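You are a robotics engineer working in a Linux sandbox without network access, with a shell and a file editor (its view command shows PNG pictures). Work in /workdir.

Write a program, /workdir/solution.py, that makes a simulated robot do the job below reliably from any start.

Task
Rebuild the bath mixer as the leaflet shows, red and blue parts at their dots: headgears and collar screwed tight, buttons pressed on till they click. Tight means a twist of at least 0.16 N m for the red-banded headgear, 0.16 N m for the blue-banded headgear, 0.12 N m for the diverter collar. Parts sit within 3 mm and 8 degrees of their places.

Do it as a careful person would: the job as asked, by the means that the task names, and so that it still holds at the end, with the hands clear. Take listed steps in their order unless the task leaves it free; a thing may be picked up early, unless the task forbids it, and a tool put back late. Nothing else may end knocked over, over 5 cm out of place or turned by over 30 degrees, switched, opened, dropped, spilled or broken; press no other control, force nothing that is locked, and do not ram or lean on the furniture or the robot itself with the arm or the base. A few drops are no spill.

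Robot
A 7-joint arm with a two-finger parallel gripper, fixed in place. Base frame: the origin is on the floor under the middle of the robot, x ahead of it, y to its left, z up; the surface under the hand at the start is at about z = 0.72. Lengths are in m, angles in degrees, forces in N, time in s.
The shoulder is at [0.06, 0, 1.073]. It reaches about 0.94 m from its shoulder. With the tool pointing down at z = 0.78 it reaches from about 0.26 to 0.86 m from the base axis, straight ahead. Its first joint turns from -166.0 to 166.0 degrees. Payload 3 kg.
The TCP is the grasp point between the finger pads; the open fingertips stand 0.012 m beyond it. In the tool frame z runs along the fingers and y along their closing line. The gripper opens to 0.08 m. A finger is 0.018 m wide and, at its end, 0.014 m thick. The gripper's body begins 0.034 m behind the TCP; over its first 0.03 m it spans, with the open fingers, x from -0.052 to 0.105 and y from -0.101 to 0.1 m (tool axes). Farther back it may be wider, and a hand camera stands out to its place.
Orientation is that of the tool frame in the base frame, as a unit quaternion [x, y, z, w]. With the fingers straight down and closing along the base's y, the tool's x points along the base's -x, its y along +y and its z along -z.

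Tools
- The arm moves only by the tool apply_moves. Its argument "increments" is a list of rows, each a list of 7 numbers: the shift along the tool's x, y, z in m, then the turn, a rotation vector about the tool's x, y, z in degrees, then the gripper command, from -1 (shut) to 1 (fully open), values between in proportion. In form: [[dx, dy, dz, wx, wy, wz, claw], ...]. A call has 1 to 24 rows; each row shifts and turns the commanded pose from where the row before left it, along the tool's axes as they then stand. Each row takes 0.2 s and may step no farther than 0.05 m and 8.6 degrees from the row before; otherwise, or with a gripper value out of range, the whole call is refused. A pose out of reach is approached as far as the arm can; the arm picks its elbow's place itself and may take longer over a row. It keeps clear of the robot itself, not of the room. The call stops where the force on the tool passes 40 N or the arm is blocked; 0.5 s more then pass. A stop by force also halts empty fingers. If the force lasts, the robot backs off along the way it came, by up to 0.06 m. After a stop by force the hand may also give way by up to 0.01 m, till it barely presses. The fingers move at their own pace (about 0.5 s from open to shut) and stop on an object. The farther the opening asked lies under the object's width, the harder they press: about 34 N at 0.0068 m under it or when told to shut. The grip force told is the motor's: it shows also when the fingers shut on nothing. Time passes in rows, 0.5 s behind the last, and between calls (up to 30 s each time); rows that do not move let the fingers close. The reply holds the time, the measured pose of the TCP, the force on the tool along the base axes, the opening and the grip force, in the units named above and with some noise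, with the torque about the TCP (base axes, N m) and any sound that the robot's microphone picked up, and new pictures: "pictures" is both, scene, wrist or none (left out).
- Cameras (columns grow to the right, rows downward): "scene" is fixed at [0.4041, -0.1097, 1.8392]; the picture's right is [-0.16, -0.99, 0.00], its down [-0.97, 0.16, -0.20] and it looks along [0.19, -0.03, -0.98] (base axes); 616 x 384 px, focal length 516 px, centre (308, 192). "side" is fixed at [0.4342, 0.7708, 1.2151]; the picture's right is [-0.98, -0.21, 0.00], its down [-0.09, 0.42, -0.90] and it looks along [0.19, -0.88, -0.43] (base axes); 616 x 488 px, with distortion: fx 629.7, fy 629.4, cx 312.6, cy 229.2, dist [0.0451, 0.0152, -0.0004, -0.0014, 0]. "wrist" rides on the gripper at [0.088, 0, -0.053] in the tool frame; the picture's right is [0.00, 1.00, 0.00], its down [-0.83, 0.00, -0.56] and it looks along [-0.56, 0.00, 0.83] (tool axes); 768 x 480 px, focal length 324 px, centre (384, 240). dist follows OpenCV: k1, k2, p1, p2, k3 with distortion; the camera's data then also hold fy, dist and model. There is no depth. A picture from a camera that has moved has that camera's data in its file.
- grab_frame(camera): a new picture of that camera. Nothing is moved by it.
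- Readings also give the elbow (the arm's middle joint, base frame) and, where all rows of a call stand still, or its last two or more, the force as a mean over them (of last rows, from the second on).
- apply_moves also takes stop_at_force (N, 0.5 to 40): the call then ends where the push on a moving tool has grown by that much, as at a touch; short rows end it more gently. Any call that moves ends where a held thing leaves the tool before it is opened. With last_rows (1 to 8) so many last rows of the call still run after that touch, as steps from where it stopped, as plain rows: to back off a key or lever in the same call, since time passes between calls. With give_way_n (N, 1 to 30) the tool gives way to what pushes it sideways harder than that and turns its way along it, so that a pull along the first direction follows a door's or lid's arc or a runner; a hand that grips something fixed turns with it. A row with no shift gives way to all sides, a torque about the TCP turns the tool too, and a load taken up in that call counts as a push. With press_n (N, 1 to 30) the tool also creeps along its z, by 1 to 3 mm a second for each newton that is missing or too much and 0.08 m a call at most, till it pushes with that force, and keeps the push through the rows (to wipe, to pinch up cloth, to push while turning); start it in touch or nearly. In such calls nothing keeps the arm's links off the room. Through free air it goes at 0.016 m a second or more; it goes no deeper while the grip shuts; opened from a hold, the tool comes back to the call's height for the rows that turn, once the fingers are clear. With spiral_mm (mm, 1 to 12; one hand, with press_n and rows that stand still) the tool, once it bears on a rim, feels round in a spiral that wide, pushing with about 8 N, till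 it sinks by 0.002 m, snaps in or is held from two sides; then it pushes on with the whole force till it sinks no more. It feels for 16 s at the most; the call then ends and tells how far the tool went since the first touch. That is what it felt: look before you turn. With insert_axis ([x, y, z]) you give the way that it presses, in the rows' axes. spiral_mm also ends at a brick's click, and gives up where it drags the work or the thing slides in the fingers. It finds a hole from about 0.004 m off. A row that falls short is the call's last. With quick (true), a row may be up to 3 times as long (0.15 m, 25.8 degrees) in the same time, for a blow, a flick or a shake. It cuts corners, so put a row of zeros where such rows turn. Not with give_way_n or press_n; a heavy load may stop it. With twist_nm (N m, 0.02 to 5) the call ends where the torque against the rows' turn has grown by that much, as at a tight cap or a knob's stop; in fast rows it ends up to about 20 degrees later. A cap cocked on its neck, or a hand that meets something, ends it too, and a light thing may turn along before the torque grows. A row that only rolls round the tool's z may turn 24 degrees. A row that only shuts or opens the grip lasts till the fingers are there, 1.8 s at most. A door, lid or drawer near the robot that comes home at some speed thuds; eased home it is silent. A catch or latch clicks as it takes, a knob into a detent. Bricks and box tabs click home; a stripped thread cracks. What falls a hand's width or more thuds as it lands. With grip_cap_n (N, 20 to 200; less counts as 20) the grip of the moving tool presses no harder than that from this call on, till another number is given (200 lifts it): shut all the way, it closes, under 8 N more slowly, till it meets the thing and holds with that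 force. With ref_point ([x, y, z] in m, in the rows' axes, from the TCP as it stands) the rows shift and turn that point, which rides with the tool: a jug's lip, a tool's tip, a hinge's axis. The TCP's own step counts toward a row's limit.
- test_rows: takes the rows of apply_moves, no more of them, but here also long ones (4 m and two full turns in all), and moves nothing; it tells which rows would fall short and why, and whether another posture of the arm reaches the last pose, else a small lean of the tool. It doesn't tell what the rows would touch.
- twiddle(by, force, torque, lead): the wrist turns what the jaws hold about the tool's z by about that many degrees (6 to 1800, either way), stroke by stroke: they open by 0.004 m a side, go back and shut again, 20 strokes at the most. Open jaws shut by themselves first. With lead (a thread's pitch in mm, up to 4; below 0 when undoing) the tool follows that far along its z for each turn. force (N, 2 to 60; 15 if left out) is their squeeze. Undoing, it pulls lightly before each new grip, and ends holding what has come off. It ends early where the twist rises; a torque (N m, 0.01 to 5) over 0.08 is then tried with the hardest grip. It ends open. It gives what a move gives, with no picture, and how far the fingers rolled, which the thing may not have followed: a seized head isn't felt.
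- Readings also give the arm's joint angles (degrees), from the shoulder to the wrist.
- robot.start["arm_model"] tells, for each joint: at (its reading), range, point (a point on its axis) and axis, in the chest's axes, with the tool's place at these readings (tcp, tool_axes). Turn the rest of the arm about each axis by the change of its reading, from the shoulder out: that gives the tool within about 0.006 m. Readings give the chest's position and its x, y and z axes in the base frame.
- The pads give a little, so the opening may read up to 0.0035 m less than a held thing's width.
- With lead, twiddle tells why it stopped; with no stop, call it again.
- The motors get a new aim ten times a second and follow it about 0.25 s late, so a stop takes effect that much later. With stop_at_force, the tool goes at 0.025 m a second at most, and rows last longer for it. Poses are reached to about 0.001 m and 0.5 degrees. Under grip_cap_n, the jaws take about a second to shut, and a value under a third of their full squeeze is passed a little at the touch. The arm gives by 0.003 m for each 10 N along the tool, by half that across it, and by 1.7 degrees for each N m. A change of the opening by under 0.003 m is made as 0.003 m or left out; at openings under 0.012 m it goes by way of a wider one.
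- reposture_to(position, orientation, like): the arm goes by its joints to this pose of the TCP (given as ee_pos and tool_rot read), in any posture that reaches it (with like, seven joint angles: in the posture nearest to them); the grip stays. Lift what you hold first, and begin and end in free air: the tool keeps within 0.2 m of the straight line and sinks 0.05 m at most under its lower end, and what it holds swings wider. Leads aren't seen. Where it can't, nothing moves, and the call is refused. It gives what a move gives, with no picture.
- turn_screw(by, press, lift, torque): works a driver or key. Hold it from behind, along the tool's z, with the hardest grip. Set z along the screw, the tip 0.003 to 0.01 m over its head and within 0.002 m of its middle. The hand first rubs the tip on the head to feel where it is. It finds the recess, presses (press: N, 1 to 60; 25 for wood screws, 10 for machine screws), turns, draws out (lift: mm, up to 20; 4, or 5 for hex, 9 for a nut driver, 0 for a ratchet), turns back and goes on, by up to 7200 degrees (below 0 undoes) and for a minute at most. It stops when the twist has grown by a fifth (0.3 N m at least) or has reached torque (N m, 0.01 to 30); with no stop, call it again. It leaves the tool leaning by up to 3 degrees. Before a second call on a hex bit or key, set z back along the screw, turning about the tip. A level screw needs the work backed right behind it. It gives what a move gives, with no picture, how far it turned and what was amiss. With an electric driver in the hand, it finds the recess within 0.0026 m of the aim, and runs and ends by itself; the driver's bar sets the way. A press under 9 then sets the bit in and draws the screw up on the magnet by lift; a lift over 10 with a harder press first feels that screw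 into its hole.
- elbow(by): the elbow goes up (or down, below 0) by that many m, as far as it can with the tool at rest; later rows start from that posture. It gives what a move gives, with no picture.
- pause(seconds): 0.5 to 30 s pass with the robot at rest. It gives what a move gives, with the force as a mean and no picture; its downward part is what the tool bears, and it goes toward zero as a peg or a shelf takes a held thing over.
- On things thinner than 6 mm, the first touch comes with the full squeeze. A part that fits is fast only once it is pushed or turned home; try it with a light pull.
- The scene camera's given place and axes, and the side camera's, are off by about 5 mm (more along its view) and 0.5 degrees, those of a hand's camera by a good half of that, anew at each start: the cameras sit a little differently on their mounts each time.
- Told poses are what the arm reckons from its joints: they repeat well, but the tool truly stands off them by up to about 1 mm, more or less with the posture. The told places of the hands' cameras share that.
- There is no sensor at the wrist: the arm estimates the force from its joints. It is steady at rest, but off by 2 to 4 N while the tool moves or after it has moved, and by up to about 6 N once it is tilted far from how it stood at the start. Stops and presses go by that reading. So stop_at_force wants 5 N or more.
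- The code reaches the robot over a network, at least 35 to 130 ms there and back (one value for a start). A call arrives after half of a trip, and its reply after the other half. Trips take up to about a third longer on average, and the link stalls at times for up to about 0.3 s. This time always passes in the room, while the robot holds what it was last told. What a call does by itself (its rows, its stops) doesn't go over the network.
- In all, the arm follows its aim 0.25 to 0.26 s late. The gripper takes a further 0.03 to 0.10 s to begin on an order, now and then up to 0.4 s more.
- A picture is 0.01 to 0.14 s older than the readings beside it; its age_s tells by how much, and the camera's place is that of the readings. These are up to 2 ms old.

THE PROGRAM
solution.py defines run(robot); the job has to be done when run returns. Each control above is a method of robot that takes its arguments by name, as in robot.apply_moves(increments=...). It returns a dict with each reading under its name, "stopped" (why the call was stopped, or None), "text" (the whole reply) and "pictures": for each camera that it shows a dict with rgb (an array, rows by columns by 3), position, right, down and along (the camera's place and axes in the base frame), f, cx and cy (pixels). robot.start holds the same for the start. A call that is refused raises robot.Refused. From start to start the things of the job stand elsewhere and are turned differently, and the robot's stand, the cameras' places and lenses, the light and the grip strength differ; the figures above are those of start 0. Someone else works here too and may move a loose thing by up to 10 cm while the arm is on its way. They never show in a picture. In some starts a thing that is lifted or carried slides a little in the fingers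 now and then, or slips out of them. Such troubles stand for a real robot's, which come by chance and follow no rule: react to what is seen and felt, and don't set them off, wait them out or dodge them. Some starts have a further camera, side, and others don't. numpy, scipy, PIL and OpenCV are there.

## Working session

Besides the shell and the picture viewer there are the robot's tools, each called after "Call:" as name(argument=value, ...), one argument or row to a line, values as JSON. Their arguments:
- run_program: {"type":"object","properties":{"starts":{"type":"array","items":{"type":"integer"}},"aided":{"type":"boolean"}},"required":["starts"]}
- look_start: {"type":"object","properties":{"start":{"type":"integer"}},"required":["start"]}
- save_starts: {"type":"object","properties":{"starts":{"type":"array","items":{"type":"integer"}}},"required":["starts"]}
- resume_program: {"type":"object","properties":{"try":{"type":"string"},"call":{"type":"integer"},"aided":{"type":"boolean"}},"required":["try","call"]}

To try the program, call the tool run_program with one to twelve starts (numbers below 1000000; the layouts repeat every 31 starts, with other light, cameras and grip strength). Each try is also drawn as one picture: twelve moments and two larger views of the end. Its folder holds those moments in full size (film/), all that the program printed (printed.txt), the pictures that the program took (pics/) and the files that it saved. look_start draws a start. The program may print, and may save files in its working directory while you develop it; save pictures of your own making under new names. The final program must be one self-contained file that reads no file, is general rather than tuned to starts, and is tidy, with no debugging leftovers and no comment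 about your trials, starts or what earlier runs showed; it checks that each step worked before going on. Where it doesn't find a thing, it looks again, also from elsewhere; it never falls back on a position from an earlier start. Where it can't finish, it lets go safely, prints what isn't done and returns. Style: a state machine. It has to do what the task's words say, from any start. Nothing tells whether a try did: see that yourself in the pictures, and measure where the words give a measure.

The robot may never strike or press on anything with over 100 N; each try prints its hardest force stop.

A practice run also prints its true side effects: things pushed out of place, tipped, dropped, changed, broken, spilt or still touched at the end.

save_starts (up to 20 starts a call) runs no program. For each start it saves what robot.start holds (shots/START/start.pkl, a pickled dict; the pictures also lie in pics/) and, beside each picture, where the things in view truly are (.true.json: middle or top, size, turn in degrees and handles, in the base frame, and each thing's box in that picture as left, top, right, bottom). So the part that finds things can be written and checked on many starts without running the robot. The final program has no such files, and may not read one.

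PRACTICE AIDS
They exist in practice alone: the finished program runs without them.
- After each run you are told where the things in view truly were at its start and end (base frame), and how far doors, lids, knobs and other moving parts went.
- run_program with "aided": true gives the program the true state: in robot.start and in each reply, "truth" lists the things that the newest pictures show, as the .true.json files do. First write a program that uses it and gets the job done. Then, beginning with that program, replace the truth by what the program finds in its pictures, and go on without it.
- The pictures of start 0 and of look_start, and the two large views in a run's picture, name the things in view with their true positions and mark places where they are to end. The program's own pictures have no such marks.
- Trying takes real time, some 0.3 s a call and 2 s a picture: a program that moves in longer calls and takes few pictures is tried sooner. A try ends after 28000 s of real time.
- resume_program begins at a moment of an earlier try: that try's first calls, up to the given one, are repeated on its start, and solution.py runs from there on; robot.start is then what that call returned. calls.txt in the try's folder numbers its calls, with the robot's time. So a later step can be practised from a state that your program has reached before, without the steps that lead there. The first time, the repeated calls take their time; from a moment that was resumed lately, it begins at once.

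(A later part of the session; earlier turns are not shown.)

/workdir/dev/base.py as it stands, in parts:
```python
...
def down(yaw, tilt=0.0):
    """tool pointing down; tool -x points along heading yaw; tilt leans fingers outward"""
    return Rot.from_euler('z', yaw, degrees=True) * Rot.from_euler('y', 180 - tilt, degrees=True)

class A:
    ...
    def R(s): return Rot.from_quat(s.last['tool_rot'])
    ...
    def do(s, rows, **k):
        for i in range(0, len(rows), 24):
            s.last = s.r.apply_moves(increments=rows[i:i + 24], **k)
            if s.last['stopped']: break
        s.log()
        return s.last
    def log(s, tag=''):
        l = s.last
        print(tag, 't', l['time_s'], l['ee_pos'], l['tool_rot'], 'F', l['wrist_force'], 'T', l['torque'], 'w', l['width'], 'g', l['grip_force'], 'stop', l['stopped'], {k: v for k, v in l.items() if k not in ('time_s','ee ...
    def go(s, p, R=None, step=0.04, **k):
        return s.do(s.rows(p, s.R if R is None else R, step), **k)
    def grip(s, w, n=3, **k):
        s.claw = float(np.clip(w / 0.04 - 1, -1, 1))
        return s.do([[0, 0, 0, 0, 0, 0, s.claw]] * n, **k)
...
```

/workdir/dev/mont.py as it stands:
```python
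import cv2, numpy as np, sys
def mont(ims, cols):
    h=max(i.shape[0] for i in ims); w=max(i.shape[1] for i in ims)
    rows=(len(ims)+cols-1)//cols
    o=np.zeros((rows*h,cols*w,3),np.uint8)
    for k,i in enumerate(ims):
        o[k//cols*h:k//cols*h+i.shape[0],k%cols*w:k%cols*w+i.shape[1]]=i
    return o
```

View /workdir/tmp/m1.png

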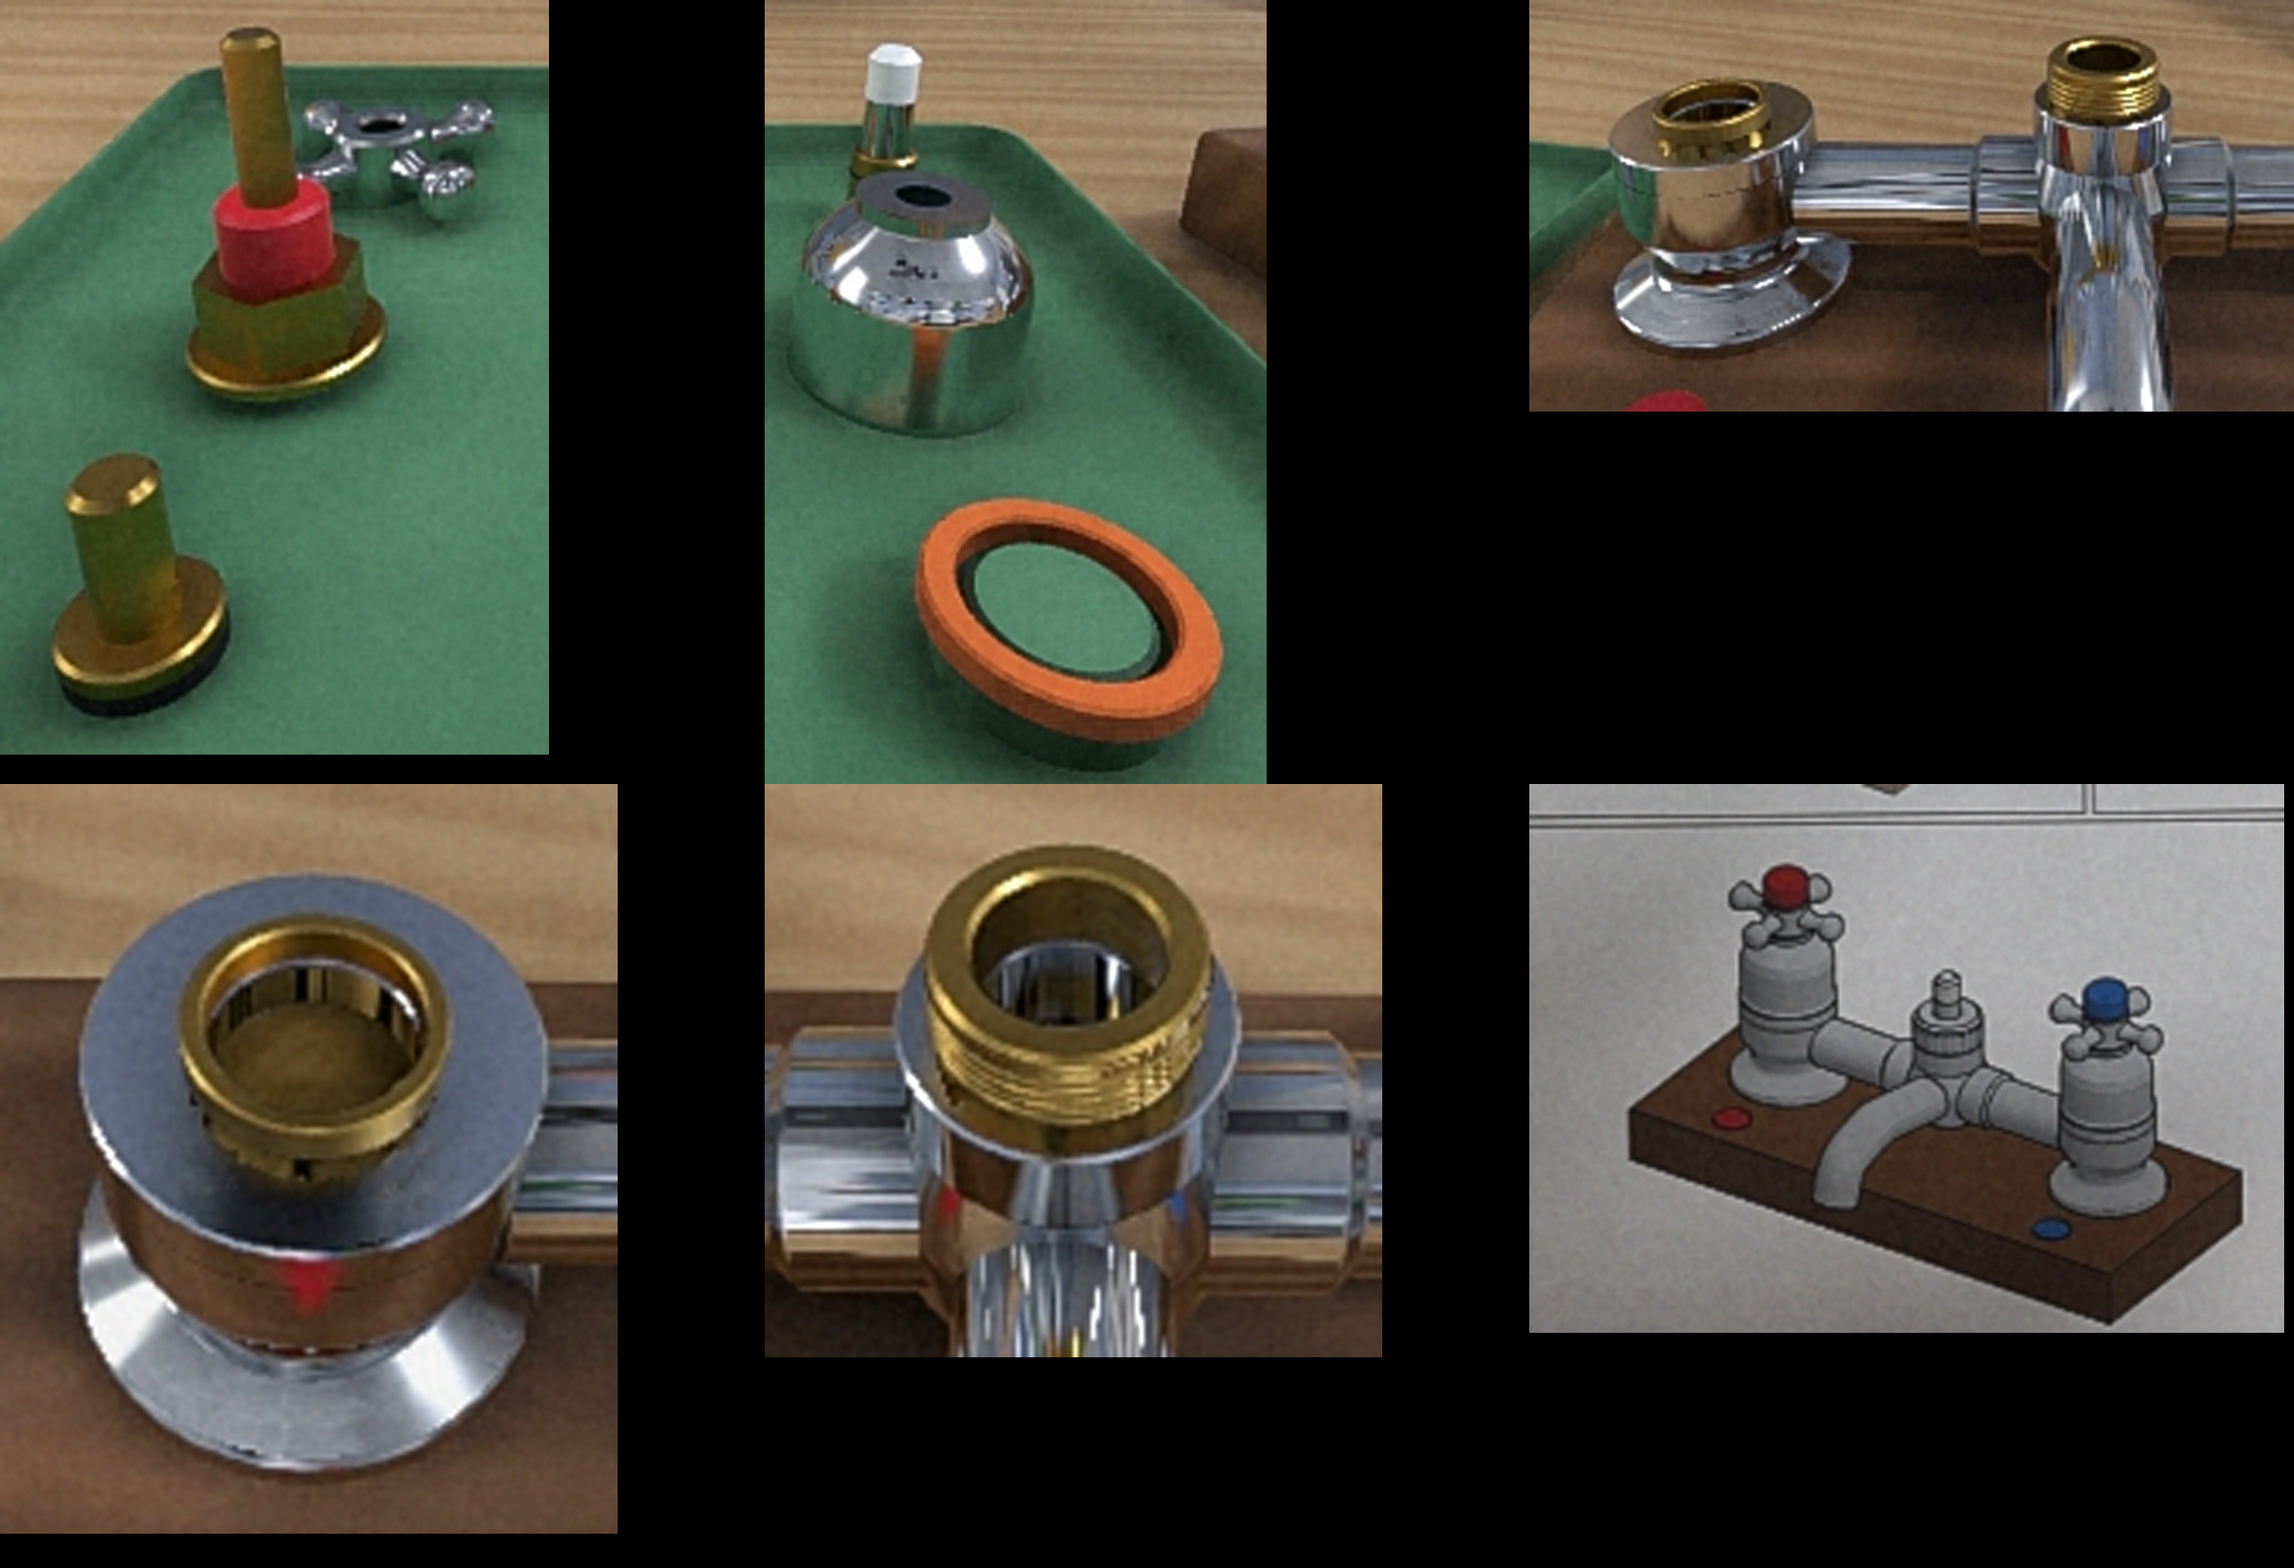

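```bash
cd /workdir; cat > dev/ba.py <<'E'
import pickle, glob, numpy as np, cv2, sys
from scipy.spatial.transform import Rotation as Rot
from scipy.optimize import least_squares
def load(p): return pickle.load(open(p,'rb'))
names=sorted(glob.glob('runs/005_start0/*.pkl'))+sorted(glob.glob('runs/004_start0/*.pkl'))
D=[load(n) for n in names]
for n,d in zip(names,D):
    p=d['pic']; l=d['last']; R=Rot.from_quat(l['tool_rot'])
    C=np.stack([p['right'],p['down'],p['along']],1)
    print(n[-6:-4], np.round(R.inv().apply(p['position']-l['ee_pos'])*1000,2), np.round(R.inv().as_matrix()@C[:,2],4), np.round(R.inv().as_matrix()@C[:,0],4), p['age_s'])
print({k:v for k,v in D[0]['pic'].items() if k!='rgb'})
print(D[0]['truth'][0])
E
python3 dev/ba.py; cat runs/005_start0/pics/003_wrist.json 2>/dev/null; ls runs/005_start0/pics | head -20
```

```text
c0 [ 87.95  -0.14 -52.22] [-0.5634  0.0012  0.8262] [-5.0000e-04  1.0001e+00 -1.7000e-03] 0.046
c1 [ 8.720e+01  6.000e-02 -5.246e+01] [-5.615e-01 -8.000e-04  8.274e-01] [-2.3e-03  1.0e+00 -7.0e-04] 0.053
c2 [ 87.71  -0.18 -52.17] [-0.562  -0.0015  0.8271] [-1.7e-03  1.0e+00  6.0e-04] 0.036
d0 [ 87.14   0.35 -52.79] [-0.5611  0.0026  0.8277] [ 0.0012  0.9999 -0.0024] 0.042
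d1 [ 87.75  -0.41 -52.81] [-5.632e-01  1.000e-04  8.263e-01] [-1.2e-03  1.0e+00 -9.0e-04] 0.025
d2 [ 8.755e+01 -2.000e-02 -5.302e+01] [-5.621e-01  7.000e-04  8.271e-01] [ 2.000e-04  9.999e-01 -7.000e-04] 0.035
e0 [ 88.3   -0.48 -51.24] [-0.561   0.0012  0.8277] [-7.e-04  1.e+00 -2.e-03] 0.038
e1 [ 8.827e+01 -6.000e-02 -5.210e+01] [-5.626e-01  5.000e-04  8.268e-01] [-1.e-04  1.e+00 -6.e-04] 0.051
e2 [ 87.74   0.2  -52.33] [-5.619e-01 -2.000e-04  8.273e-01] [-1.6e-03  1.0e+00 -8.0e-04] 0.034
f0 [ 8.779e+01 -4.000e-02 -5.215e+01] [-5.621e-01 -3.000e-04  8.270e-01] [-0.0023  1.     -0.0012] 0.036
f1 [ 8.772e+01 -2.000e-02 -5.251e+01] [-5.633e-01  3.000e-04  8.262e-01] [-0.0023  1.0001 -0.002 ] 0.036
f2 [ 8.801e+01 -6.000e-02 -5.227e+01] [-0.5625 -0.001   0.8268] [-2.6e-03  1.0e+00 -6.0e-04] 0.039
f3 [ 8.761e+01  1.000e-02 -5.209e+01] [-0.5627 -0.001   0.8266] [-2.4e-03  1.0e+00 -4.0e-04] 0.021
f4 [ 8.770e+01 -1.000e-02 -5.214e+01] [-5.631e-01  8.000e-04  8.264e-01] [-0.0039  1.     -0.0036] 0.044
f5 [ 8.803e+01 -8.000e-02 -5.190e+01] [-5.617e-01  3.000e-04  8.273e-01] [-6.e-04  1.e+00 -7.e-04] 0.034
f6 [ 8.764e+01 -3.000e-02 -5.244e+01] [-5.628e-01 -1.000e-04  8.266e-01] [-1.3e-03  1.0e+00 -8.0e-04] 0.046
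f7 [ 87.86  -0.19 -52.39] [-5.622e-01  5.000e-04  8.271e-01] [-2.e-04  1.e+00 -8.e-04] 0.042
l0 [ 88.15   0.14 -51.95] [-5.631e-01  2.000e-04  8.264e-01] [-0.0016  1.     -0.0014] 0.051
l1 [ 88.1    0.25 -52.07] [-5.610e-01 -2.000e-04  8.278e-01] [-1.8e-03  1.0e+00 -9.0e-04] 0.051
l2 [ 88.14  -0.12 -52.25] [-0.5619 -0.0014  0.8271] [-2.1000e-03  1.0001e+00  2.0000e-04] 0.054
l3 [ 87.65   0.14 -52.42] [-0.5618  0.003   0.8273] [ 5.0e-04  1.0e+00 -3.2e-03] 0.027
a0 [ 87.5  -0.1 -52.2] [-5.625e-01  6.000e-04  8.268e-01] [-4.0e-04  1.0e+00 -1.1e-03] 0.045
a1 [ 87.74   0.22 -52.44] [-5.629e-01 -7.000e-04  8.265e-01] [-1.e-03  1.e+00  1.e-04] 0.021
a2 [ 87.49   0.23 -52.24] [-5.617e-01  1.000e-04  8.273e-01] [-0.0013  1.     -0.001 ] 0.031
a3 [ 87.72  -0.21 -52.18] [-5.623e-01 -3.000e-04  8.269e-01] [-1.000e-04  9.999e-01  2.000e-04] 0.024
a4 [ 87.9   -0.25 -52.22] [-0.5622  0.0016  0.8269] [ 9.0e-04  1.0e+00 -1.2e-03] 0.054
a5 [ 87.38   0.11 -52.19] [-5.614e-01 -5.000e-04  8.276e-01] [-0.0031  1.     -0.0014] 0.03
b0 [ 87.28   0.57 -53.  ] [-0.5597 -0.0011  0.8287] [-2.2000e-03  1.0001e+00 -4.0000e-04] 0.046
b1 [ 87.13  -0.19 -52.8 ] [-0.563   0.001   0.8265] [ 7.e-04  1.e+00 -9.e-04] 0.039
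b2 [ 8.780e+01 -7.000e-02 -5.238e+01] [-5.617e-01 -2.000e-04  8.274e-01] [-1.1e-03  1.0e+00 -4.0e-04] 0.039
b3 [ 8.781e+01 -6.000e-02 -5.232e+01] [-0.562   0.0016  0.8272] [ 2.0e-04  1.0e+00 -1.8e-03] 0.025
b4 [ 87.7   -0.35 -52.42] [-5.626e-01  2.000e-04  8.268e-01] [5.e-04 1.e+00 1.e-04] 0.025
{'position': array([ 0.5979, -0.0043,  0.9025]), 'right': array([-0.1768,  0.9843,  0.0044]), 'down': array([0.8179, 0.1444, 0.5569]), 'along': array([ 0.5475,  0.1021, -0.8306]), 'f': 324.5, 'cx': 384.0, 'cy': 240.0, 'age_s': 0.046}
{'name': 'bath mixer body', 'centre': [0.665, -0.084, 0.766], 'size': [0.27, 0.151, 0.092], 'yaw': -80.0, 'tilt': 0, 'foot_top_z': [0.72, 0.812]}
000_scene.json
000_scene.png
000_side.json
000_side.png
000_wrist.json
000_wrist.png
004_wrist.json
004_wrist.png
006_wrist.json
006_wrist.png
008_wrist.json
008_wrist.png
010_wrist.json
010_wrist.png
014_wrist.json
014_wrist.png
016_wrist.json
016_wrist.png
018_wrist.json
018_wrist.png
```

```bash
cd /workdir; cat >> dev/base.py <<'E'
    def shot(s, name, p=None, R=None, still=4):
        if p is not None: s.go(p, R)
        s.last = s.r.apply_moves(increments=[[0, 0, 0, 0, 0, 0, s.claw]] * still, pictures='wrist')
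        s.log(name)
        pic = s.last['pictures']['wrist']
        pickle.dump(dict(pic=pic, last={k: v for k, v in s.last.items() if k != 'pictures'}), open(f'{name}.pkl', 'wb'))
        return s.last
E
cat > dev/ex3.py <<'E'
def run(robot):
    a = A(robot)
    T = {t['name'] + ('L' if t['centre'][1] > -0.08 else 'R'): t for t in robot.start['truth']}
    a.go([0.55, -0.1, 1.0], down(0))
    y = np.radians(10)
    c = np.array([0.665, -0.084, 0.8]) + 0.035 * np.array([np.cos(y), np.sin(y), 0])
    ax = np.array([-np.sin(y), np.cos(y), 0])
    a.go(c + [0, 0, 0.08], down(10))
    for i in range(4): a.do([[0, 0, 0, 0, 0, 0, 1]])
    for i, yaw in enumerate([10, -35, -80, 55, 100]):
        a.shot(f'g{i}', c + [0, 0, 0.08], down(yaw))
    for i, yaw in enumerate([100, 55, 10, -35, -80]):
        a.shot(f'h{i}', c + [0, 0, 0.035], down(yaw))
    for j, k in enumerate([0.09, -0.09]):
        for i, yaw in enumerate([-50, 10, 70]):
            a.shot(f'i{j}{i}', c + k * ax + [0, 0, 0.035], down(yaw))
    a.shot('j0', c + [-0.05, 0, 0.13], down(10, -20))
    a.shot('j1', c + [-0.03, 0, 0.08], down(10, 15))
    a.shot('j2', [0.5, 0, 0.80], down(0))
    for i, w in enumerate([0.06, 0.04, 0.02, 0.0]):
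        a.grip(w); a.shot(f'k{i}')
    a.grip(0.08)
    for i, (x, y, z) in enumerate([(0.58, 0.27, 0.775), (0.58, 0.15, 0.765), (0.64, 0.27, 0.805), (0.716, 0.138, 0.79), (0.708, 0.268, 0.77), (0.714, 0.198, 0.77), (0.65, 0.15, 0.79), (0.716, -0.442, 0.77)]):
        a.go([x, y, 0.88], down(0))
        for j, yaw in enumerate([-45, 0, 45]):
            a.shot(f'f{i}{j}', [x, y, max(z, 0.80) + 0.01], down(yaw))
        a.go([x, y, 0.88], down(0))
E
cat dev/base.py dev/ex3.py > solution.py
```

```text
(no output)
```

Call:
run_program(
  starts=[0],
  aided=true,
)

```text
start 0: the program ran to its end; ended at 189 s after 117 calls; force stops 0; side effects: none; picture: runs/006_start0/film.png
truly, at the start (base frame, m): bath mixer body middle [0.665, -0.084, 0.766], turned -80.0 degrees; tap jumper middle [0.58, 0.27, 0.737], turned -90.0 degrees; fibre sealing ring middle [0.58, 0.15, 0.734], turned -90.0 degrees; bell shroud middle [0.65, 0.15, 0.742], turned -90.0 degrees; crosshead handle middle [0.708, 0.268, 0.732], turned -45.0 degrees; tap jumper middle [0.58, -0.31, 0.737], turned -90.0 degrees; fibre sealing ring middle [0.58, -0.43, 0.734], turned -90.0 degrees; bell shroud middle [0.65, -0.43, 0.742], turned -90.0 degrees; crosshead handle middle [0.708, -0.312, 0.732], turned -45.0 degrees; diverter piston middle [0.716, 0.138, 0.747], turned -90.0 degrees; red-banded headgear middle [0.64, 0.27, 0.754], turned -90.0 degrees; red tap button middle [0.714, 0.198, 0.73], turned -90.0 degrees; blue-banded headgear middle [0.64, -0.31, 0.754], turned -90.0 degrees; blue tap button middle [0.714, -0.382, 0.73], turned -90.0 degrees; diverter collar middle [0.716, -0.442, 0.731], turned -90.0 degrees; hot tap tray middle [0.648, 0.21, 0.728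], turned -90.0 degrees
truly, at the end (base frame, m): bath mixer body middle [0.665, -0.084, 0.766], turned -80.0 degrees; tap jumper middle [0.58, 0.27, 0.737], turned -90.0 degrees; fibre sealing ring middle [0.58, 0.15, 0.734], turned -90.0 degrees; bell shroud middle [0.65, 0.15, 0.742], turned -90.0 degrees; crosshead handle middle [0.708, 0.268, 0.732], turned -45.0 degrees; tap jumper middle [0.58, -0.31, 0.737], turned -90.0 degrees; fibre sealing ring middle [0.58, -0.43, 0.734], turned -90.0 degrees; bell shroud middle [0.65, -0.43, 0.742], turned -90.0 degrees; crosshead handle middle [0.708, -0.312, 0.732], turned -45.0 degrees; diverter piston middle [0.716, 0.138, 0.747], turned -90.0 degrees; red-banded headgear middle [0.64, 0.27, 0.754], turned -90.0 degrees; red tap button middle [0.714, 0.198, 0.73], turned -90.0 degrees; blue-banded headgear middle [0.64, -0.31, 0.754], turned -90.0 degrees; blue tap button middle [0.714, -0.382, 0.73], turned -90.0 degrees; diverter collar middle [0.716, -0.442, 0.731], turned -90.0 degrees; cold tap tray middle [0.648, -0.37, 0.728], turned -90.0 degrees
 33.1, 1.1, 113.6, -0.8, 33.5, -30.5], "joints allow a turn about the tool's z of": [180.0, -210.0]}
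 t 174.4 [0.6494, 0.1502, 0.8794] [0.002, 1.0, 0.0, 0.002] F [-0.9, -1.8, -0.6] T [0.2, -0.03, -0.03] w 0.0801 g 0.0 stop None {'joint angles': [23.4, 25.2, -9.4, 114.7, 6.0, 40.4, 10.5], "joints allow a turn about the tool's z of": [140.0, -260.0]}
 t 177.9 [0.7192, -0.4422, 0.8783] [-0.002, 1.0, 0.003, -0.003] F [-1.7, 0.6, 0.0] T [-0.13, -0.21, -0.06] w 0.0801 g 0.1 stop None {'joint angles': [-27.9, 63.6, -12.7, 47.4, 12.2, 70.4, -38.0], "joints allow a turn about the tool's z of": [160.0, -180.0]}
 t 179.7 [0.7155, -0.4426, 0.8097] [0.384, 0.923, 0.0, 0.001] F [-1.7, 0.8, 0.4] T [-0.18, -0.07, 0.08] w 0.0801 g 0.1 stop None {'joint angles': [-25.2, 68.7, -17.8, 49.5, 18.6, 63.8, 4.9], "joints allow a turn about the tool's z of": [120.0, -230.0]}
f70 t 181.1 [0.7154, -0.4427, 0.8096] [0.383, 0.924, 0.0, 0.001] F [-1.5, 0.5, 0.3] T [-0.14, -0.04, 0.08] w 0.0801 g 0.0 stop None {'mean force': [-1.51, 0.54, 0.27], 'joint angles': [-25.3, 68.7, -17.8, 49.5, 18.5, 63.8, 4.7], "joints allow a turn about the tool's z of": [120.0, -230.0]}
 t 182.8 [0.7161, -0.4418, 0.8104] [-0.001, 1.0, 0.0, 0.0] F [0.3, -1.6, -0.5] T [0.17, 0.03, 0.04] w 0.0801 g 0.0 stop None {'joint angles': [-28.4, 67.8, -11.1, 49.6, 11.5, 63.3, -38.0], "joints allow a turn about the tool's z of": [160.0, -180.0]}
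f71 t 184.2 [0.7162, -0.4414, 0.8102] [0.001, 1.0, 0.0, 0.0] F [0.3, -1.2, -0.5] T [0.12, -0.01, 0.06] w 0.0801 g 0.2 stop None {'mean force': [0.29, -1.17, -0.6], 'joint angles': [-28.4, 67.8, -11.1, 49.7, 11.5, 63.3, -37.7], "joints allow a turn about the tool's z of": [160.0, -180.0]}
 t 186.0 [0.7165, -0.4426, 0.8107] [-0.385, 0.923, -0.001, 0.0] F [-0.8, 0.6, -0.1] T [-0.1, -0.16, 0.0] w 0.0801 g 0.0 stop None {'joint angles': [-30.3, 67.8, -7.3, 49.2, 7.4, 63.3, -81.7], "joints allow a turn about the tool's z of": [210.0, -140.0]}
f72 t 187.3 [0.7164, -0.4426, 0.8105] [-0.383, 0.924, -0.001, -0.001] F [-0.8, 0.7, 0.0] T [-0.11, -0.14, 0.02] w 0.0801 g 0.1 stop None {'mean force': [-0.79, 0.65, 0.01], 'joint angles': [-30.3, 67.8, -7.3, 49.2, 7.5, 63.3, -81.5], "joints allow a turn about the tool's z of": [210.0, -140.0]}
 t 189.1 [0.7158, -0.4419, 0.879] [-0.001, 1.0, -0.001, 0.002] F [-1.0, -0.7, -1.3] T [0.1, -0.11, -0.11] w 0.0801 g 0.0 stop None {'joint angles': [-26.9, 61.3, -13.8, 51.8, 13.1, 67.8, -38.6], "joints allow a turn about the tool's z of": [160.0, -180.0]}
```

```bash
cd /workdir; cut -c1-150 runs/006_start0/printed.txt | sed -n 2,14p;  cat > dev/ba.py <<'E'
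import pickle, glob, numpy as np, cv2, sys
from scipy.spatial.transform import Rotation as Rot
def load(p): return pickle.load(open(p,'rb'))
names=sorted(glob.glob('runs/006_start0/*.pkl'))
D=[load(n) for n in names]
A=[]
for n,d in zip(names,D):
    p=d['pic']; l=d['last']; R=Rot.from_quat(l['tool_rot'])
    C=np.stack([p['right'],p['down'],p['along']],1)
    A.append(np.r_[R.inv().apply(p['position']-l['ee_pos'])*1000, R.inv().as_matrix()@C[:,2], R.inv().as_matrix()@C[:,0]])
np.set_printoptions(suppress=True,precision=4)
print(np.mean(A,0),np.std(A,0))
sys.path.insert(0,'dev')
from mont import *
ims=[load(f'runs/006_start0/{s}.pkl')['pic']['rgb'][::-1,::-1,::-1] for s in ['j2','k1','k3','h0','f01','f21']]
cv2.imwrite('tmp/m1.png',mont(ims,2))
E
python3 dev/ba.py
```

```text
 t 5.7 [0.6989, -0.0789, 0.8798] [-0.086, 0.996, 0.001, 0.002] F [-1.8, -0.8, 0.4] T [-0.03, -0.23, 0.04] w 0.0801 g 0.2 stop None {'joint angles': [1
 t 6.4 [0.6989, -0.0789, 0.8798] [-0.086, 0.996, 0.001, 0.001] F [-1.9, -0.7, 0.4] T [-0.04, -0.24, 0.04] w 0.0801 g 0.0 stop None {'mean force': [-1.
 t 7.2 [0.6989, -0.0789, 0.8797] [-0.086, 0.996, 0.001, 0.001] F [-1.9, -0.7, 0.4] T [-0.04, -0.23, 0.03] w 0.0801 g 0.1 stop None {'mean force': [-1.
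 t 8.0 [0.6989, -0.0789, 0.8797] [-0.086, 0.996, 0.001, 0.001] F [-1.8, -0.7, 0.4] T [-0.04, -0.23, 0.02] w 0.0801 g 0.2 stop None {'mean force': [-1.
 t 8.9 [0.6989, -0.0789, 0.8797] [-0.086, 0.996, 0.001, 0.001] F [-1.8, -0.8, 0.4] T [-0.04, -0.23, 0.02] w 0.0801 g 0.1 stop None {'mean force': [-1.
 t 9.7 [0.6999, -0.0782, 0.8806] [-0.086, 0.996, 0.001, 0.001] F [-2.7, -0.2, 0.3] T [-0.06, -0.31, 0.02] w 0.0801 g 0.1 stop None {'joint angles': [1
g0 t 11.1 [0.6999, -0.0782, 0.8808] [-0.086, 0.996, 0.001, 0.001] F [-2.7, -0.2, 0.3] T [-0.07, -0.32, 0.01] w 0.0801 g 0.0 stop None {'mean force': [
 t 12.8 [0.6991, -0.0783, 0.8796] [0.3, 0.954, -0.001, 0.001] F [0.4, -1.2, 0.1] T [0.11, -0.11, 0.1] w 0.0801 g 0.1 stop None {'joint angles': [18.4,
g1 t 14.2 [0.6989, -0.0778, 0.8801] [0.298, 0.954, -0.001, 0.001] F [0.5, -0.6, 0.1] T [0.06, -0.12, 0.06] w 0.0801 g 0.0 stop None {'mean force': [0.
 t 16.1 [0.6999, -0.0777, 0.8799] [0.644, 0.765, 0.0, -0.001] F [-0.6, -0.2, -1.2] T [-0.06, -0.1, -0.01] w 0.0801 g 0.0 stop None {'joint angles': [2
g2 t 17.5 [0.6998, -0.0779, 0.88] [0.644, 0.765, 0.0, -0.001] F [-0.7, -0.2, -1.2] T [-0.06, -0.09, -0.02] w 0.0801 g 0.1 stop None {'mean force': [-0
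 t 21.5 [0.6997, -0.0779, 0.8797] [-0.464, 0.886, -0.001, -0.001] F [-1.0, 0.3, 0.4] T [0.0, -0.18, 0.01] w 0.0801 g 0.0 stop None {'joint angles': [4
g3 t 22.9 [0.6997, -0.0779, 0.8797] [-0.462, 0.887, -0.001, -0.002] F [-0.8, 0.2, 0.4] T [0.04, -0.15, 0.01] w 0.0801 g 0.1 stop None {'mean force': [
[ 87.759   -0.0726 -52.3498  -0.5623   0.0006   0.8269  -0.0003   1.
  -0.0009] [0.2227 0.3994 0.1715 0.0008 0.0008 0.0006 0.0008 0.     0.0009]
```

View /workdir/tmp/m1.png

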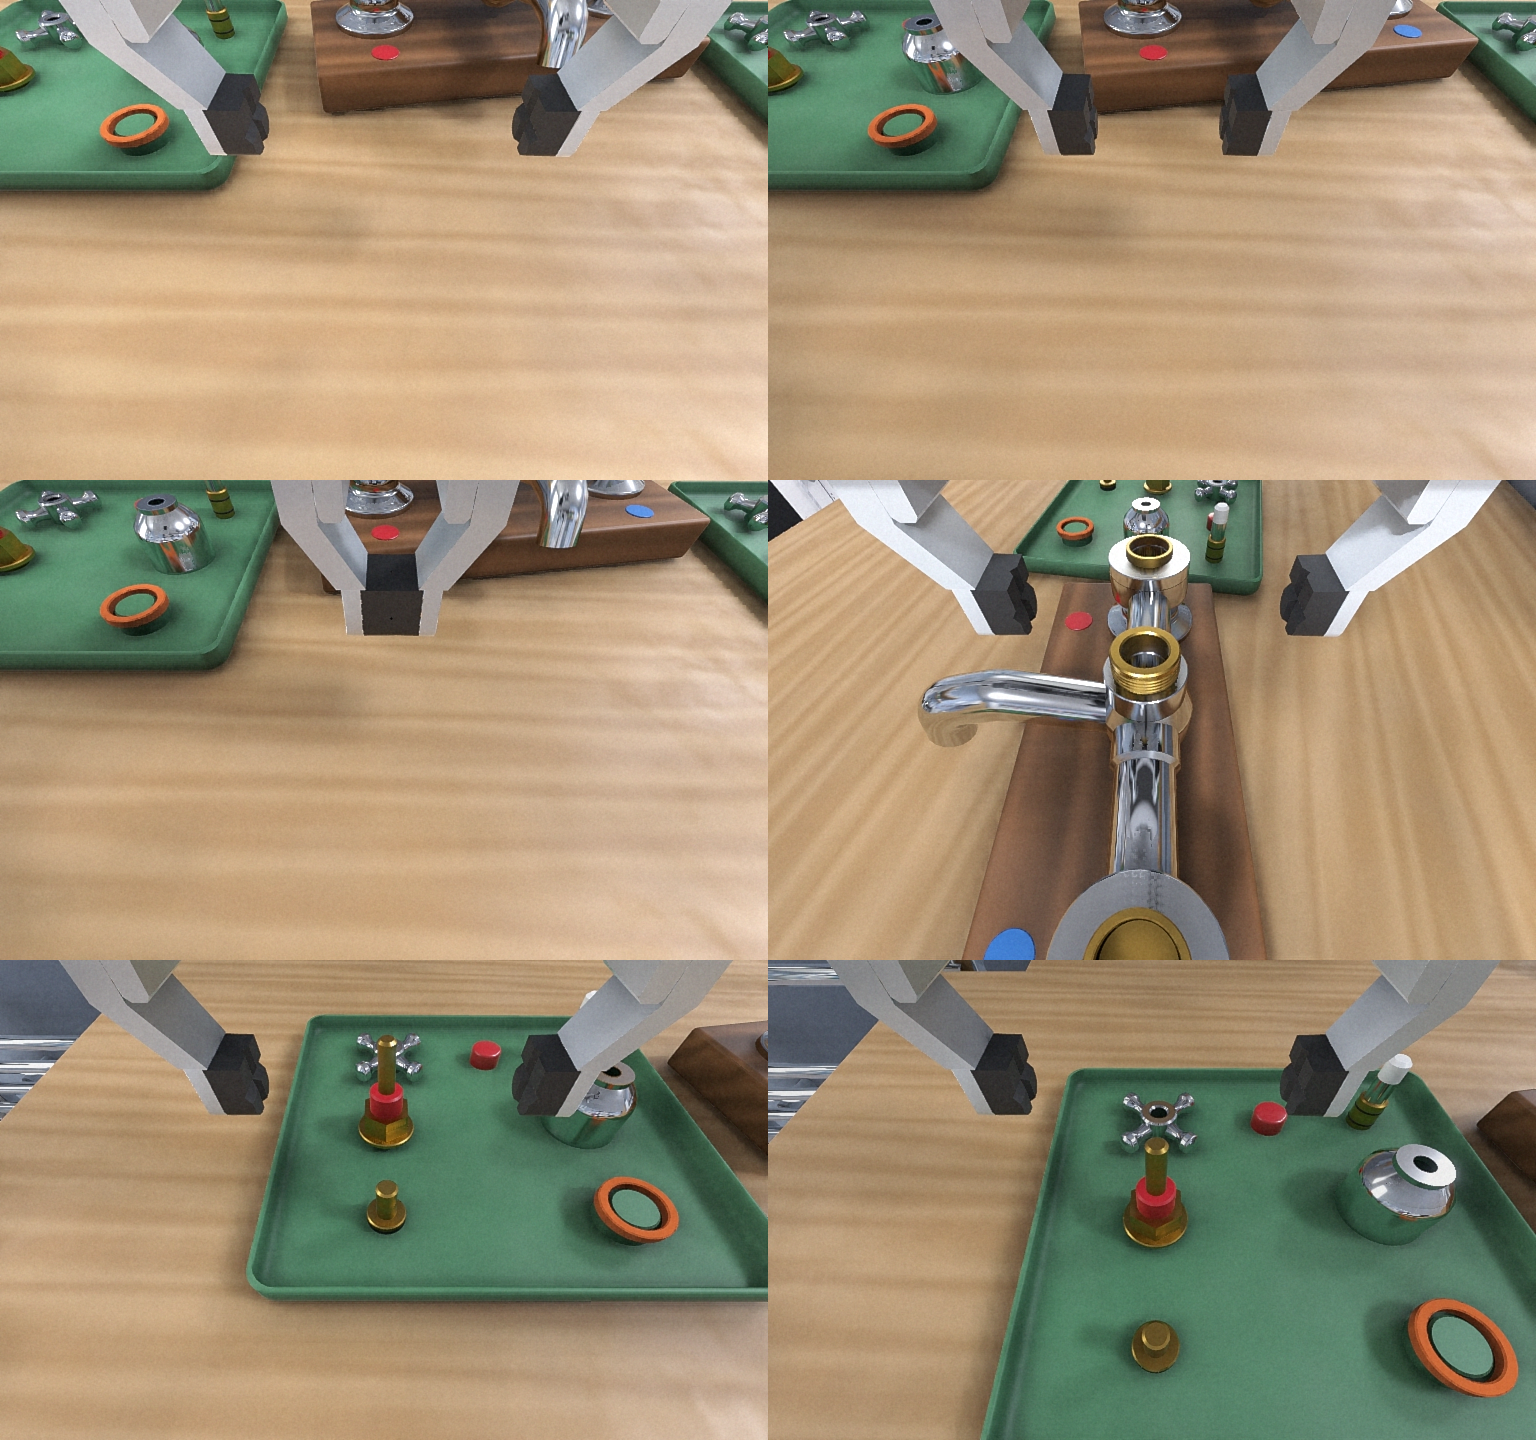

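```bash
cd /workdir; cat > dev/ex4.py <<'E'
def run(robot):
    a = A(robot)
    a.log = lambda tag='': None
    a.go([0.55, -0.1, 1.0], down(0))
    tgt = np.array([0.6995, -0.0779, 0.88])
    a.go(tgt, down(10))
    def pr(tag):
        print(tag, np.round((a.p - tgt) * 1000, 1), np.round((down(10).inv() * a.R).as_rotvec(degrees=True), 2), a.last['wrist_force'], a.last['time_s'])
    pr('arr')
    for ax in range(3):
        for sg in [1] * 5 + [-1] * 5:
            d = np.zeros(3); d[ax] = sg * 0.0003
            a.do([[*map(float, a.R.inv().apply(d)), 0, 0, 0, 1]]); pr(f'{ax} {sg}')
    for rep in range(3):
        a.go(tgt + [[0.05, 0.1, 0.03], [-0.05, -0.1, 0.05], [0, 0, 0.05]][rep], down(10 + 30 * rep))
        a.go(tgt, down(10)); pr('arr')
        for i in range(4):
            a.go(tgt, down(10)); pr('cor')
    a.go(tgt + [0, 0, -0.03], down(10), step=0.005); pr('dn')
    a.go(tgt + [0, 0, 0.0], down(10), step=0.005); pr('up')
    a.do([[0, 0, 0.005, 0, 0, 0, 1]] * 6, stop_at_force=6); pr('dnf')
    a.do([[0, 0, -0.005, 0, 0, 0, 1]] * 6); pr('up')
    a.do([[0, 0, 0.001, 0, 0, 0, 1]] * 24); pr('dn')
    a.do([[0, 0, -0.001, 0, 0, 0, 1]] * 24); pr('up')
    print(robot.test_rows(increments=[[0.3, 0, 0, 0, 0, 0, 1], [-0.6, 0, 0, 0, 0, 0, 1]]))
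E
cat dev/base.py dev/ex4.py > solution.py
```

```text
(no output)
```

Call:
run_program(
  starts=[0],
)

```text
start 0: the program ran to its end; ended at 66 s after 57 calls; force stops 0; side effects: none; picture: runs/007_start0/film.png
truly, at the start (base frame, m): bath mixer body middle [0.665, -0.084, 0.766], turned -80.0 degrees; tap jumper middle [0.58, 0.27, 0.737], turned -90.0 degrees; fibre sealing ring middle [0.58, 0.15, 0.734], turned -90.0 degrees; bell shroud middle [0.65, 0.15, 0.742], turned -90.0 degrees; crosshead handle middle [0.708, 0.268, 0.732], turned -45.0 degrees; tap jumper middle [0.58, -0.31, 0.737], turned -90.0 degrees; fibre sealing ring middle [0.58, -0.43, 0.734], turned -90.0 degrees; bell shroud middle [0.65, -0.43, 0.742], turned -90.0 degrees; crosshead handle middle [0.708, -0.312, 0.732], turned -45.0 degrees; diverter piston middle [0.716, 0.138, 0.747], turned -90.0 degrees; red-banded headgear middle [0.64, 0.27, 0.754], turned -90.0 degrees; red tap button middle [0.714, 0.198, 0.73], turned -90.0 degrees; blue-banded headgear middle [0.64, -0.31, 0.754], turned -90.0 degrees; blue tap button middle [0.714, -0.382, 0.73], turned -90.0 degrees; diverter collar middle [0.716, -0.442, 0.731], turned -90.0 degrees; hot tap tray middle [0.648, 0.21, 0.728], turned -90.0 degrees
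truly, at the end (base frame, m): bath mixer body middle [0.665, -0.084, 0.766], turned -80.0 degrees; tap jumper middle [0.58, 0.27, 0.737], turned -90.0 degrees; fibre sealing ring middle [0.58, 0.15, 0.734], turned -90.0 degrees; bell shroud middle [0.65, 0.15, 0.742], turned -90.0 degrees; crosshead handle middle [0.708, 0.268, 0.732], turned -45.0 degrees; tap jumper middle [0.58, -0.31, 0.737], turned -90.0 degrees; fibre sealing ring middle [0.58, -0.43, 0.734], turned -90.0 degrees; bell shroud middle [0.65, -0.43, 0.742], turned -90.0 degrees; crosshead handle middle [0.708, -0.312, 0.732], turned -45.0 degrees; diverter piston middle [0.716, 0.138, 0.747], turned -90.0 degrees; red-banded headgear middle [0.64, 0.27, 0.754], turned -90.0 degrees; red tap button middle [0.714, 0.198, 0.73], turned -90.0 degrees; blue-banded headgear middle [0.64, -0.31, 0.754], turned -90.0 degrees; blue tap button middle [0.714, -0.382, 0.73], turned -90.0 degrees; diverter collar middle [0.716, -0.442, 0.731], turned -90.0 degrees; tile sponge middle [1.0, -0.04, 0.997]
.9, 0.4] 18.9
1 -1 [ 0.1 -0.1  0.2] [-0.1  -0.12  0.13] [-0.2, -1.8, 0.4] 19.7
1 -1 [ 0.1 -0.2  0.2] [-0.1  -0.12  0.13] [-0.1, -1.9, 0.4] 20.5
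1 -1 [ 0.  -1.4  0.2] [-0.1  -0.12  0.13] [-0.6, -1.5, -0.5] 21.4
2 1 [ 0.  -1.3  0.2] [-0.1  -0.12  0.13] [-0.6, -1.4, -0.5] 22.1
2 1 [ 0.  -1.3  0.2] [-0.1  -0.12  0.13] [-0.6, -1.5, -0.5] 22.9
2 1 [ 0.1 -1.2  1.4] [-0.1  -0.12  0.13] [-0.5, -0.9, -1.6] 23.6
2 1 [ 0.1 -1.2  1.2] [-0.1  -0.12  0.13] [-0.5, -0.9, -1.6] 24.4
2 1 [ 0.1 -1.2  1.2] [-0.1  -0.12  0.13] [-0.5, -0.8, -1.6] 25.2
2 -1 [ 0.1 -1.2  1.2] [-0.1  -0.12  0.13] [-0.5, -0.8, -1.6] 26.0
2 -1 [ 0.1 -1.2  1.2] [-0.1  -0.12  0.13] [-0.5, -0.9, -1.6] 26.7
2 -1 [ 0.1 -1.2  1.2] [-0.1  -0.12  0.13] [-0.5, -0.9, -1.6] 27.6
2 -1 [ 0.1 -1.1  0.3] [-0.1  -0.12  0.13] [-1.2, 0.0, -1.3] 28.4
2 -1 [ 0.  -1.1  0.5] [-0.1  -0.12  0.13] [-1.2, 0.0, -1.2] 29.2
arr [ 0.4 -0.4  0. ] [-0.1  -0.12  0.02] [-0.4, 0.4, 0.6] 31.5
cor [ 0.7 -0.1  0. ] [0.11 0.01 0.13] [-0.5, 0.3, 1.2] 32.3
cor [-0.3  0.1 -0.2] [-0.16  0.56 -0.44] [0.8, 0.8, 0.5] 33.1
cor [-0.3  0.1  0.9] [ 0.26 -0.32  0.13] [-1.0, 0.5, -0.8] 33.8
cor [-0.7 -0.1 -0.7] [-0.02  0.23  0.13] [-0.5, 0.3, -0.6] 34.6
arr [ 0.7 -1.5 -1.2] [0.08 0.35 0.71] [-1.0, -0.4, 1.0] 37.4
cor [-0.8  0.4  0.3] [ 0.12 -0.1  -0.44] [-1.2, 0.6, 1.3] 38.1
cor [ 0.5  0.1 -0.1] [0.11 0.01 0.13] [-1.0, 0.7, 1.0] 38.9
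cor [-0.2  0.2  0.5] [ 0.12 -0.1   0.13] [-1.7, 1.5, 0.3] 39.7
cor [-0.2 -0.7 -0.9] [-0.32 -0.26 -0.33] [-0.8, 0.3, 1.1] 40.4
arr [-0.3  0.6 -0.1] [0.09 0.24 0.48] [-0.9, -1.2, 0.3] 44.8
cor [-0.2 -0.3 -0.4] [-0.09 -0.24 -0.1 ] [-1.5, -0.6, -0.5] 45.5
cor [-0.1  0.5 -0.2] [ 0.01 -0.11 -0.1 ] [-1.5, -0.1, -0.5] 46.5
cor [ 0.  -0.4 -0.2] [-0.27  0.44  0.36] [-0.8, -0.7, -1.0] 47.2
cor [ 0.4 -0.3  0.1] [ 0.02 -0.23 -0.33] [-1.9, -0.7, -0.1] 48.0
dn [ -0.4   1.  -29.6] [ 0.25 -0.21  0.13] [-2.1, 0.6, 0.2] 50.0
up [0.1 0.1 0. ] [0.09 0.24 0.02] [-2.1, -1.0, -1.0] 51.7
dnf [  0.1  -0.2 -30.2] [0.09 0.24 0.13] [-1.1, 0.6, 0.3] 53.5
up [-0.4 -0.5 -0.3] [0.09 0.24 0.02] [-1.2, 0.1, 0.1] 55.3
dn [ -0.1  -0.4 -24.5] [0.09 0.24 0.02] [-1.6, -0.5, 0.9] 60.6
up [ 0.4 -0.1 -0.5] [0.09 0.24 0.02] [-1.5, 0.5, 0.4] 66.0
{'stopped': None, 'text': 'would fall short: row 2 (row 2: the arm is stretched; short by 0.132 m and 0.0 degrees; no clear posture reaches the last pose from here)', 'would fall short': 'row 2 (row 2: the arm is stretched; short by 0.132 m and 0.0 degrees; no clear posture reaches the last pose from here)', 'pictures': {}}
```

```bash
cd /workdir; cat runs/007_start0/printed.txt | cut -c1-600
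```

```text
arr [-0.6 -1.  -0.2] [-0.09 -0.24  0.13] [-1.8, -0.8, 0.4] 5.7
0 1 [-0.6 -1.  -0.2] [-0.1  -0.12  0.13] [-1.9, -0.7, 0.4] 6.4
0 1 [ 0.1 -1.1 -0.4] [-0.1  -0.12  0.13] [-1.5, -1.5, 0.4] 7.2
0 1 [ 0.2 -1.  -0.2] [-0.1  -0.12  0.13] [-1.4, -1.5, 0.4] 8.0
0 1 [ 0.2 -1.  -0.3] [-0.1  -0.12  0.13] [-1.5, -1.6, 0.4] 8.9
0 1 [ 1.1 -1.4  0.7] [-0.1  -0.12  0.13] [-2.6, -0.7, 0.3] 9.7
0 -1 [ 1.1 -1.3  0.6] [-0.1  -0.12  0.13] [-2.6, -0.8, 0.3] 10.4
0 -1 [ 0.7 -1.4  0.7] [-0.09 -0.24  0.13] [-1.6, -1.1, -0.4] 11.2
0 -1 [ 0.7 -1.5  0.4] [-0.1  -0.12  0.13] [-1.8, -1.1, -0.5] 12.0
0 -1 [ 0.  -1.4  0.5] [-0.09 -0.24  0.13] [-0.4, -1.4, -0.3] 12.8
0 -1 [ 0.  -1.5  0.2] [-0.1  -0.12  0.13] [-0.4, -1.4, -0.4] 13.5
1 1 [ 0.  -1.5  0.2] [-0.1  -0.12  0.13] [-0.4, -1.5, -0.4] 14.3
1 1 [ 0.  -0.2  0.5] [-0.1  -0.12  0.13] [-0.3, -1.8, 0.0] 15.1
1 1 [ 0.  -0.3  0.4] [-0.1  -0.12  0.13] [-0.4, -1.9, -0.1] 15.8
1 1 [ 0.  -0.3  0.4] [-0.1  -0.12  0.13] [-0.4, -1.8, -0.1] 16.6
1 1 [0.1 0.7 0.3] [-0.1  -0.12  0.13] [-0.3, -1.8, 0.3] 17.4
1 -1 [ 0.1 -0.2  0.2] [-0.1  -0.12  0.13] [-0.2, -1.9, 0.4] 18.1
1 -1 [ 0.1 -0.2  0.2] [-0.1  -0.12  0.13] [-0.1, -1.9, 0.4] 18.9
1 -1 [ 0.1 -0.1  0.2] [-0.1  -0.12  0.13] [-0.2, -1.8, 0.4] 19.7
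1 -1 [ 0.1 -0.2  0.2] [-0.1  -0.12  0.13] [-0.1, -1.9, 0.4] 20.5
1 -1 [ 0.  -1.4  0.2] [-0.1  -0.12  0.13] [-0.6, -1.5, -0.5] 21.4
2 1 [ 0.  -1.3  0.2] [-0.1  -0.12  0.13] [-0.6, -1.4, -0.5] 22.1
2 1 [ 0.  -1.3  0.2] [-0.1  -0.12  0.13] [-0.6, -1.5, -0.5] 22.9
2 1 [ 0.1 -1.2  1.4] [-0.1  -0.12  0.13] [-0.5, -0.9, -1.6] 23.6
2 1 [ 0.1 -1.2  1.2] [-0.1  -0.12  0.13] [-0.5, -0.9, -1.6] 24.4
2 1 [ 0.1 -1.2  1.2] [-0.1  -0.12  0.13] [-0.5, -0.8, -1.6] 25.2
2 -1 [ 0.1 -1.2  1.2] [-0.1  -0.12  0.13] [-0.5, -0.8, -1.6] 26.0
2 -1 [ 0.1 -1.2  1.2] [-0.1  -0.12  0.13] [-0.5, -0.9, -1.6] 26.7
2 -1 [ 0.1 -1.2  1.2] [-0.1  -0.12  0.13] [-0.5, -0.9, -1.6] 27.6
2 -1 [ 0.1 -1.1  0.3] [-0.1  -0.12  0.13] [-1.2, 0.0, -1.3] 28.4
2 -1 [ 0.  -1.1  0.5] [-0.1  -0.12  0.13] [-1.2, 0.0, -1.2] 29.2
arr [ 0.4 -0.4  0. ] [-0.1  -0.12  0.02] [-0.4, 0.4, 0.6] 31.5
cor [ 0.7 -0.1  0. ] [0.11 0.01 0.13] [-0.5, 0.3, 1.2] 32.3
cor [-0.3  0.1 -0.2] [-0.16  0.56 -0.44] [0.8, 0.8, 0.5] 33.1
cor [-0.3  0.1  0.9] [ 0.26 -0.32  0.13] [-1.0, 0.5, -0.8] 33.8
cor [-0.7 -0.1 -0.7] [-0.02  0.23  0.13] [-0.5, 0.3, -0.6] 34.6
arr [ 0.7 -1.5 -1.2] [0.08 0.35 0.71] [-1.0, -0.4, 1.0] 37.4
cor [-0.8  0.4  0.3] [ 0.12 -0.1  -0.44] [-1.2, 0.6, 1.3] 38.1
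cor [ 0.5  0.1 -0.1] [0.11 0.01 0.13] [-1.0, 0.7, 1.0] 38.9
cor [-0.2  0.2  0.5] [ 0.12 -0.1   0.13] [-1.7, 1.5, 0.3] 39.7
cor [-0.2 -0.7 -0.9] [-0.32 -0.26 -0.33] [-0.8, 0.3, 1.1] 40.4
arr [-0.3  0.6 -0.1] [0.09 0.24 0.48] [-0.9, -1.2, 0.3] 44.8
cor [-0.2 -0.3 -0.4] [-0.09 -0.24 -0.1 ] [-1.5, -0.6, -0.5] 45.5
cor [-0.1  0.5 -0.2] [ 0.01 -0.11 -0.1 ] [-1.5, -0.1, -0.5] 46.5
cor [ 0.  -0.4 -0.2] [-0.27  0.44  0.36] [-0.8, -0.7, -1.0] 47.2
cor [ 0.4 -0.3  0.1] [ 0.02 -0.23 -0.33] [-1.9, -0.7, -0.1] 48.0
dn [ -0.4   1.  -29.6] [ 0.25 -0.21  0.13] [-2.1, 0.6, 0.2] 50.0
up [0.1 0.1 0. ] [0.09 0.24 0.02] [-2.1, -1.0, -1.0] 51.7
dnf [  0.1  -0.2 -30.2] [0.09 0.24 0.13] [-1.1, 0.6, 0.3] 53.5
up [-0.4 -0.5 -0.3] [0.09 0.24 0.02] [-1.2, 0.1, 0.1] 55.3
dn [ -0.1  -0.4 -24.5] [0.09 0.24 0.02] [-1.6, -0.5, 0.9] 60.6
up [ 0.4 -0.1 -0.5] [0.09 0.24 0.02] [-1.5, 0.5, 0.4] 66.0
{'stopped': None, 'text': 'would fall short: row 2 (row 2: the arm is stretched; short by 0.132 m and 0.0 degrees; no clear posture reaches the last pose from here)', 'would fall short': 'row 2 (row 2: the arm is stretched; short by 0.132 m and 0.0 degrees; no clear posture reaches the last pose from here)', 'pictures': {}}
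```

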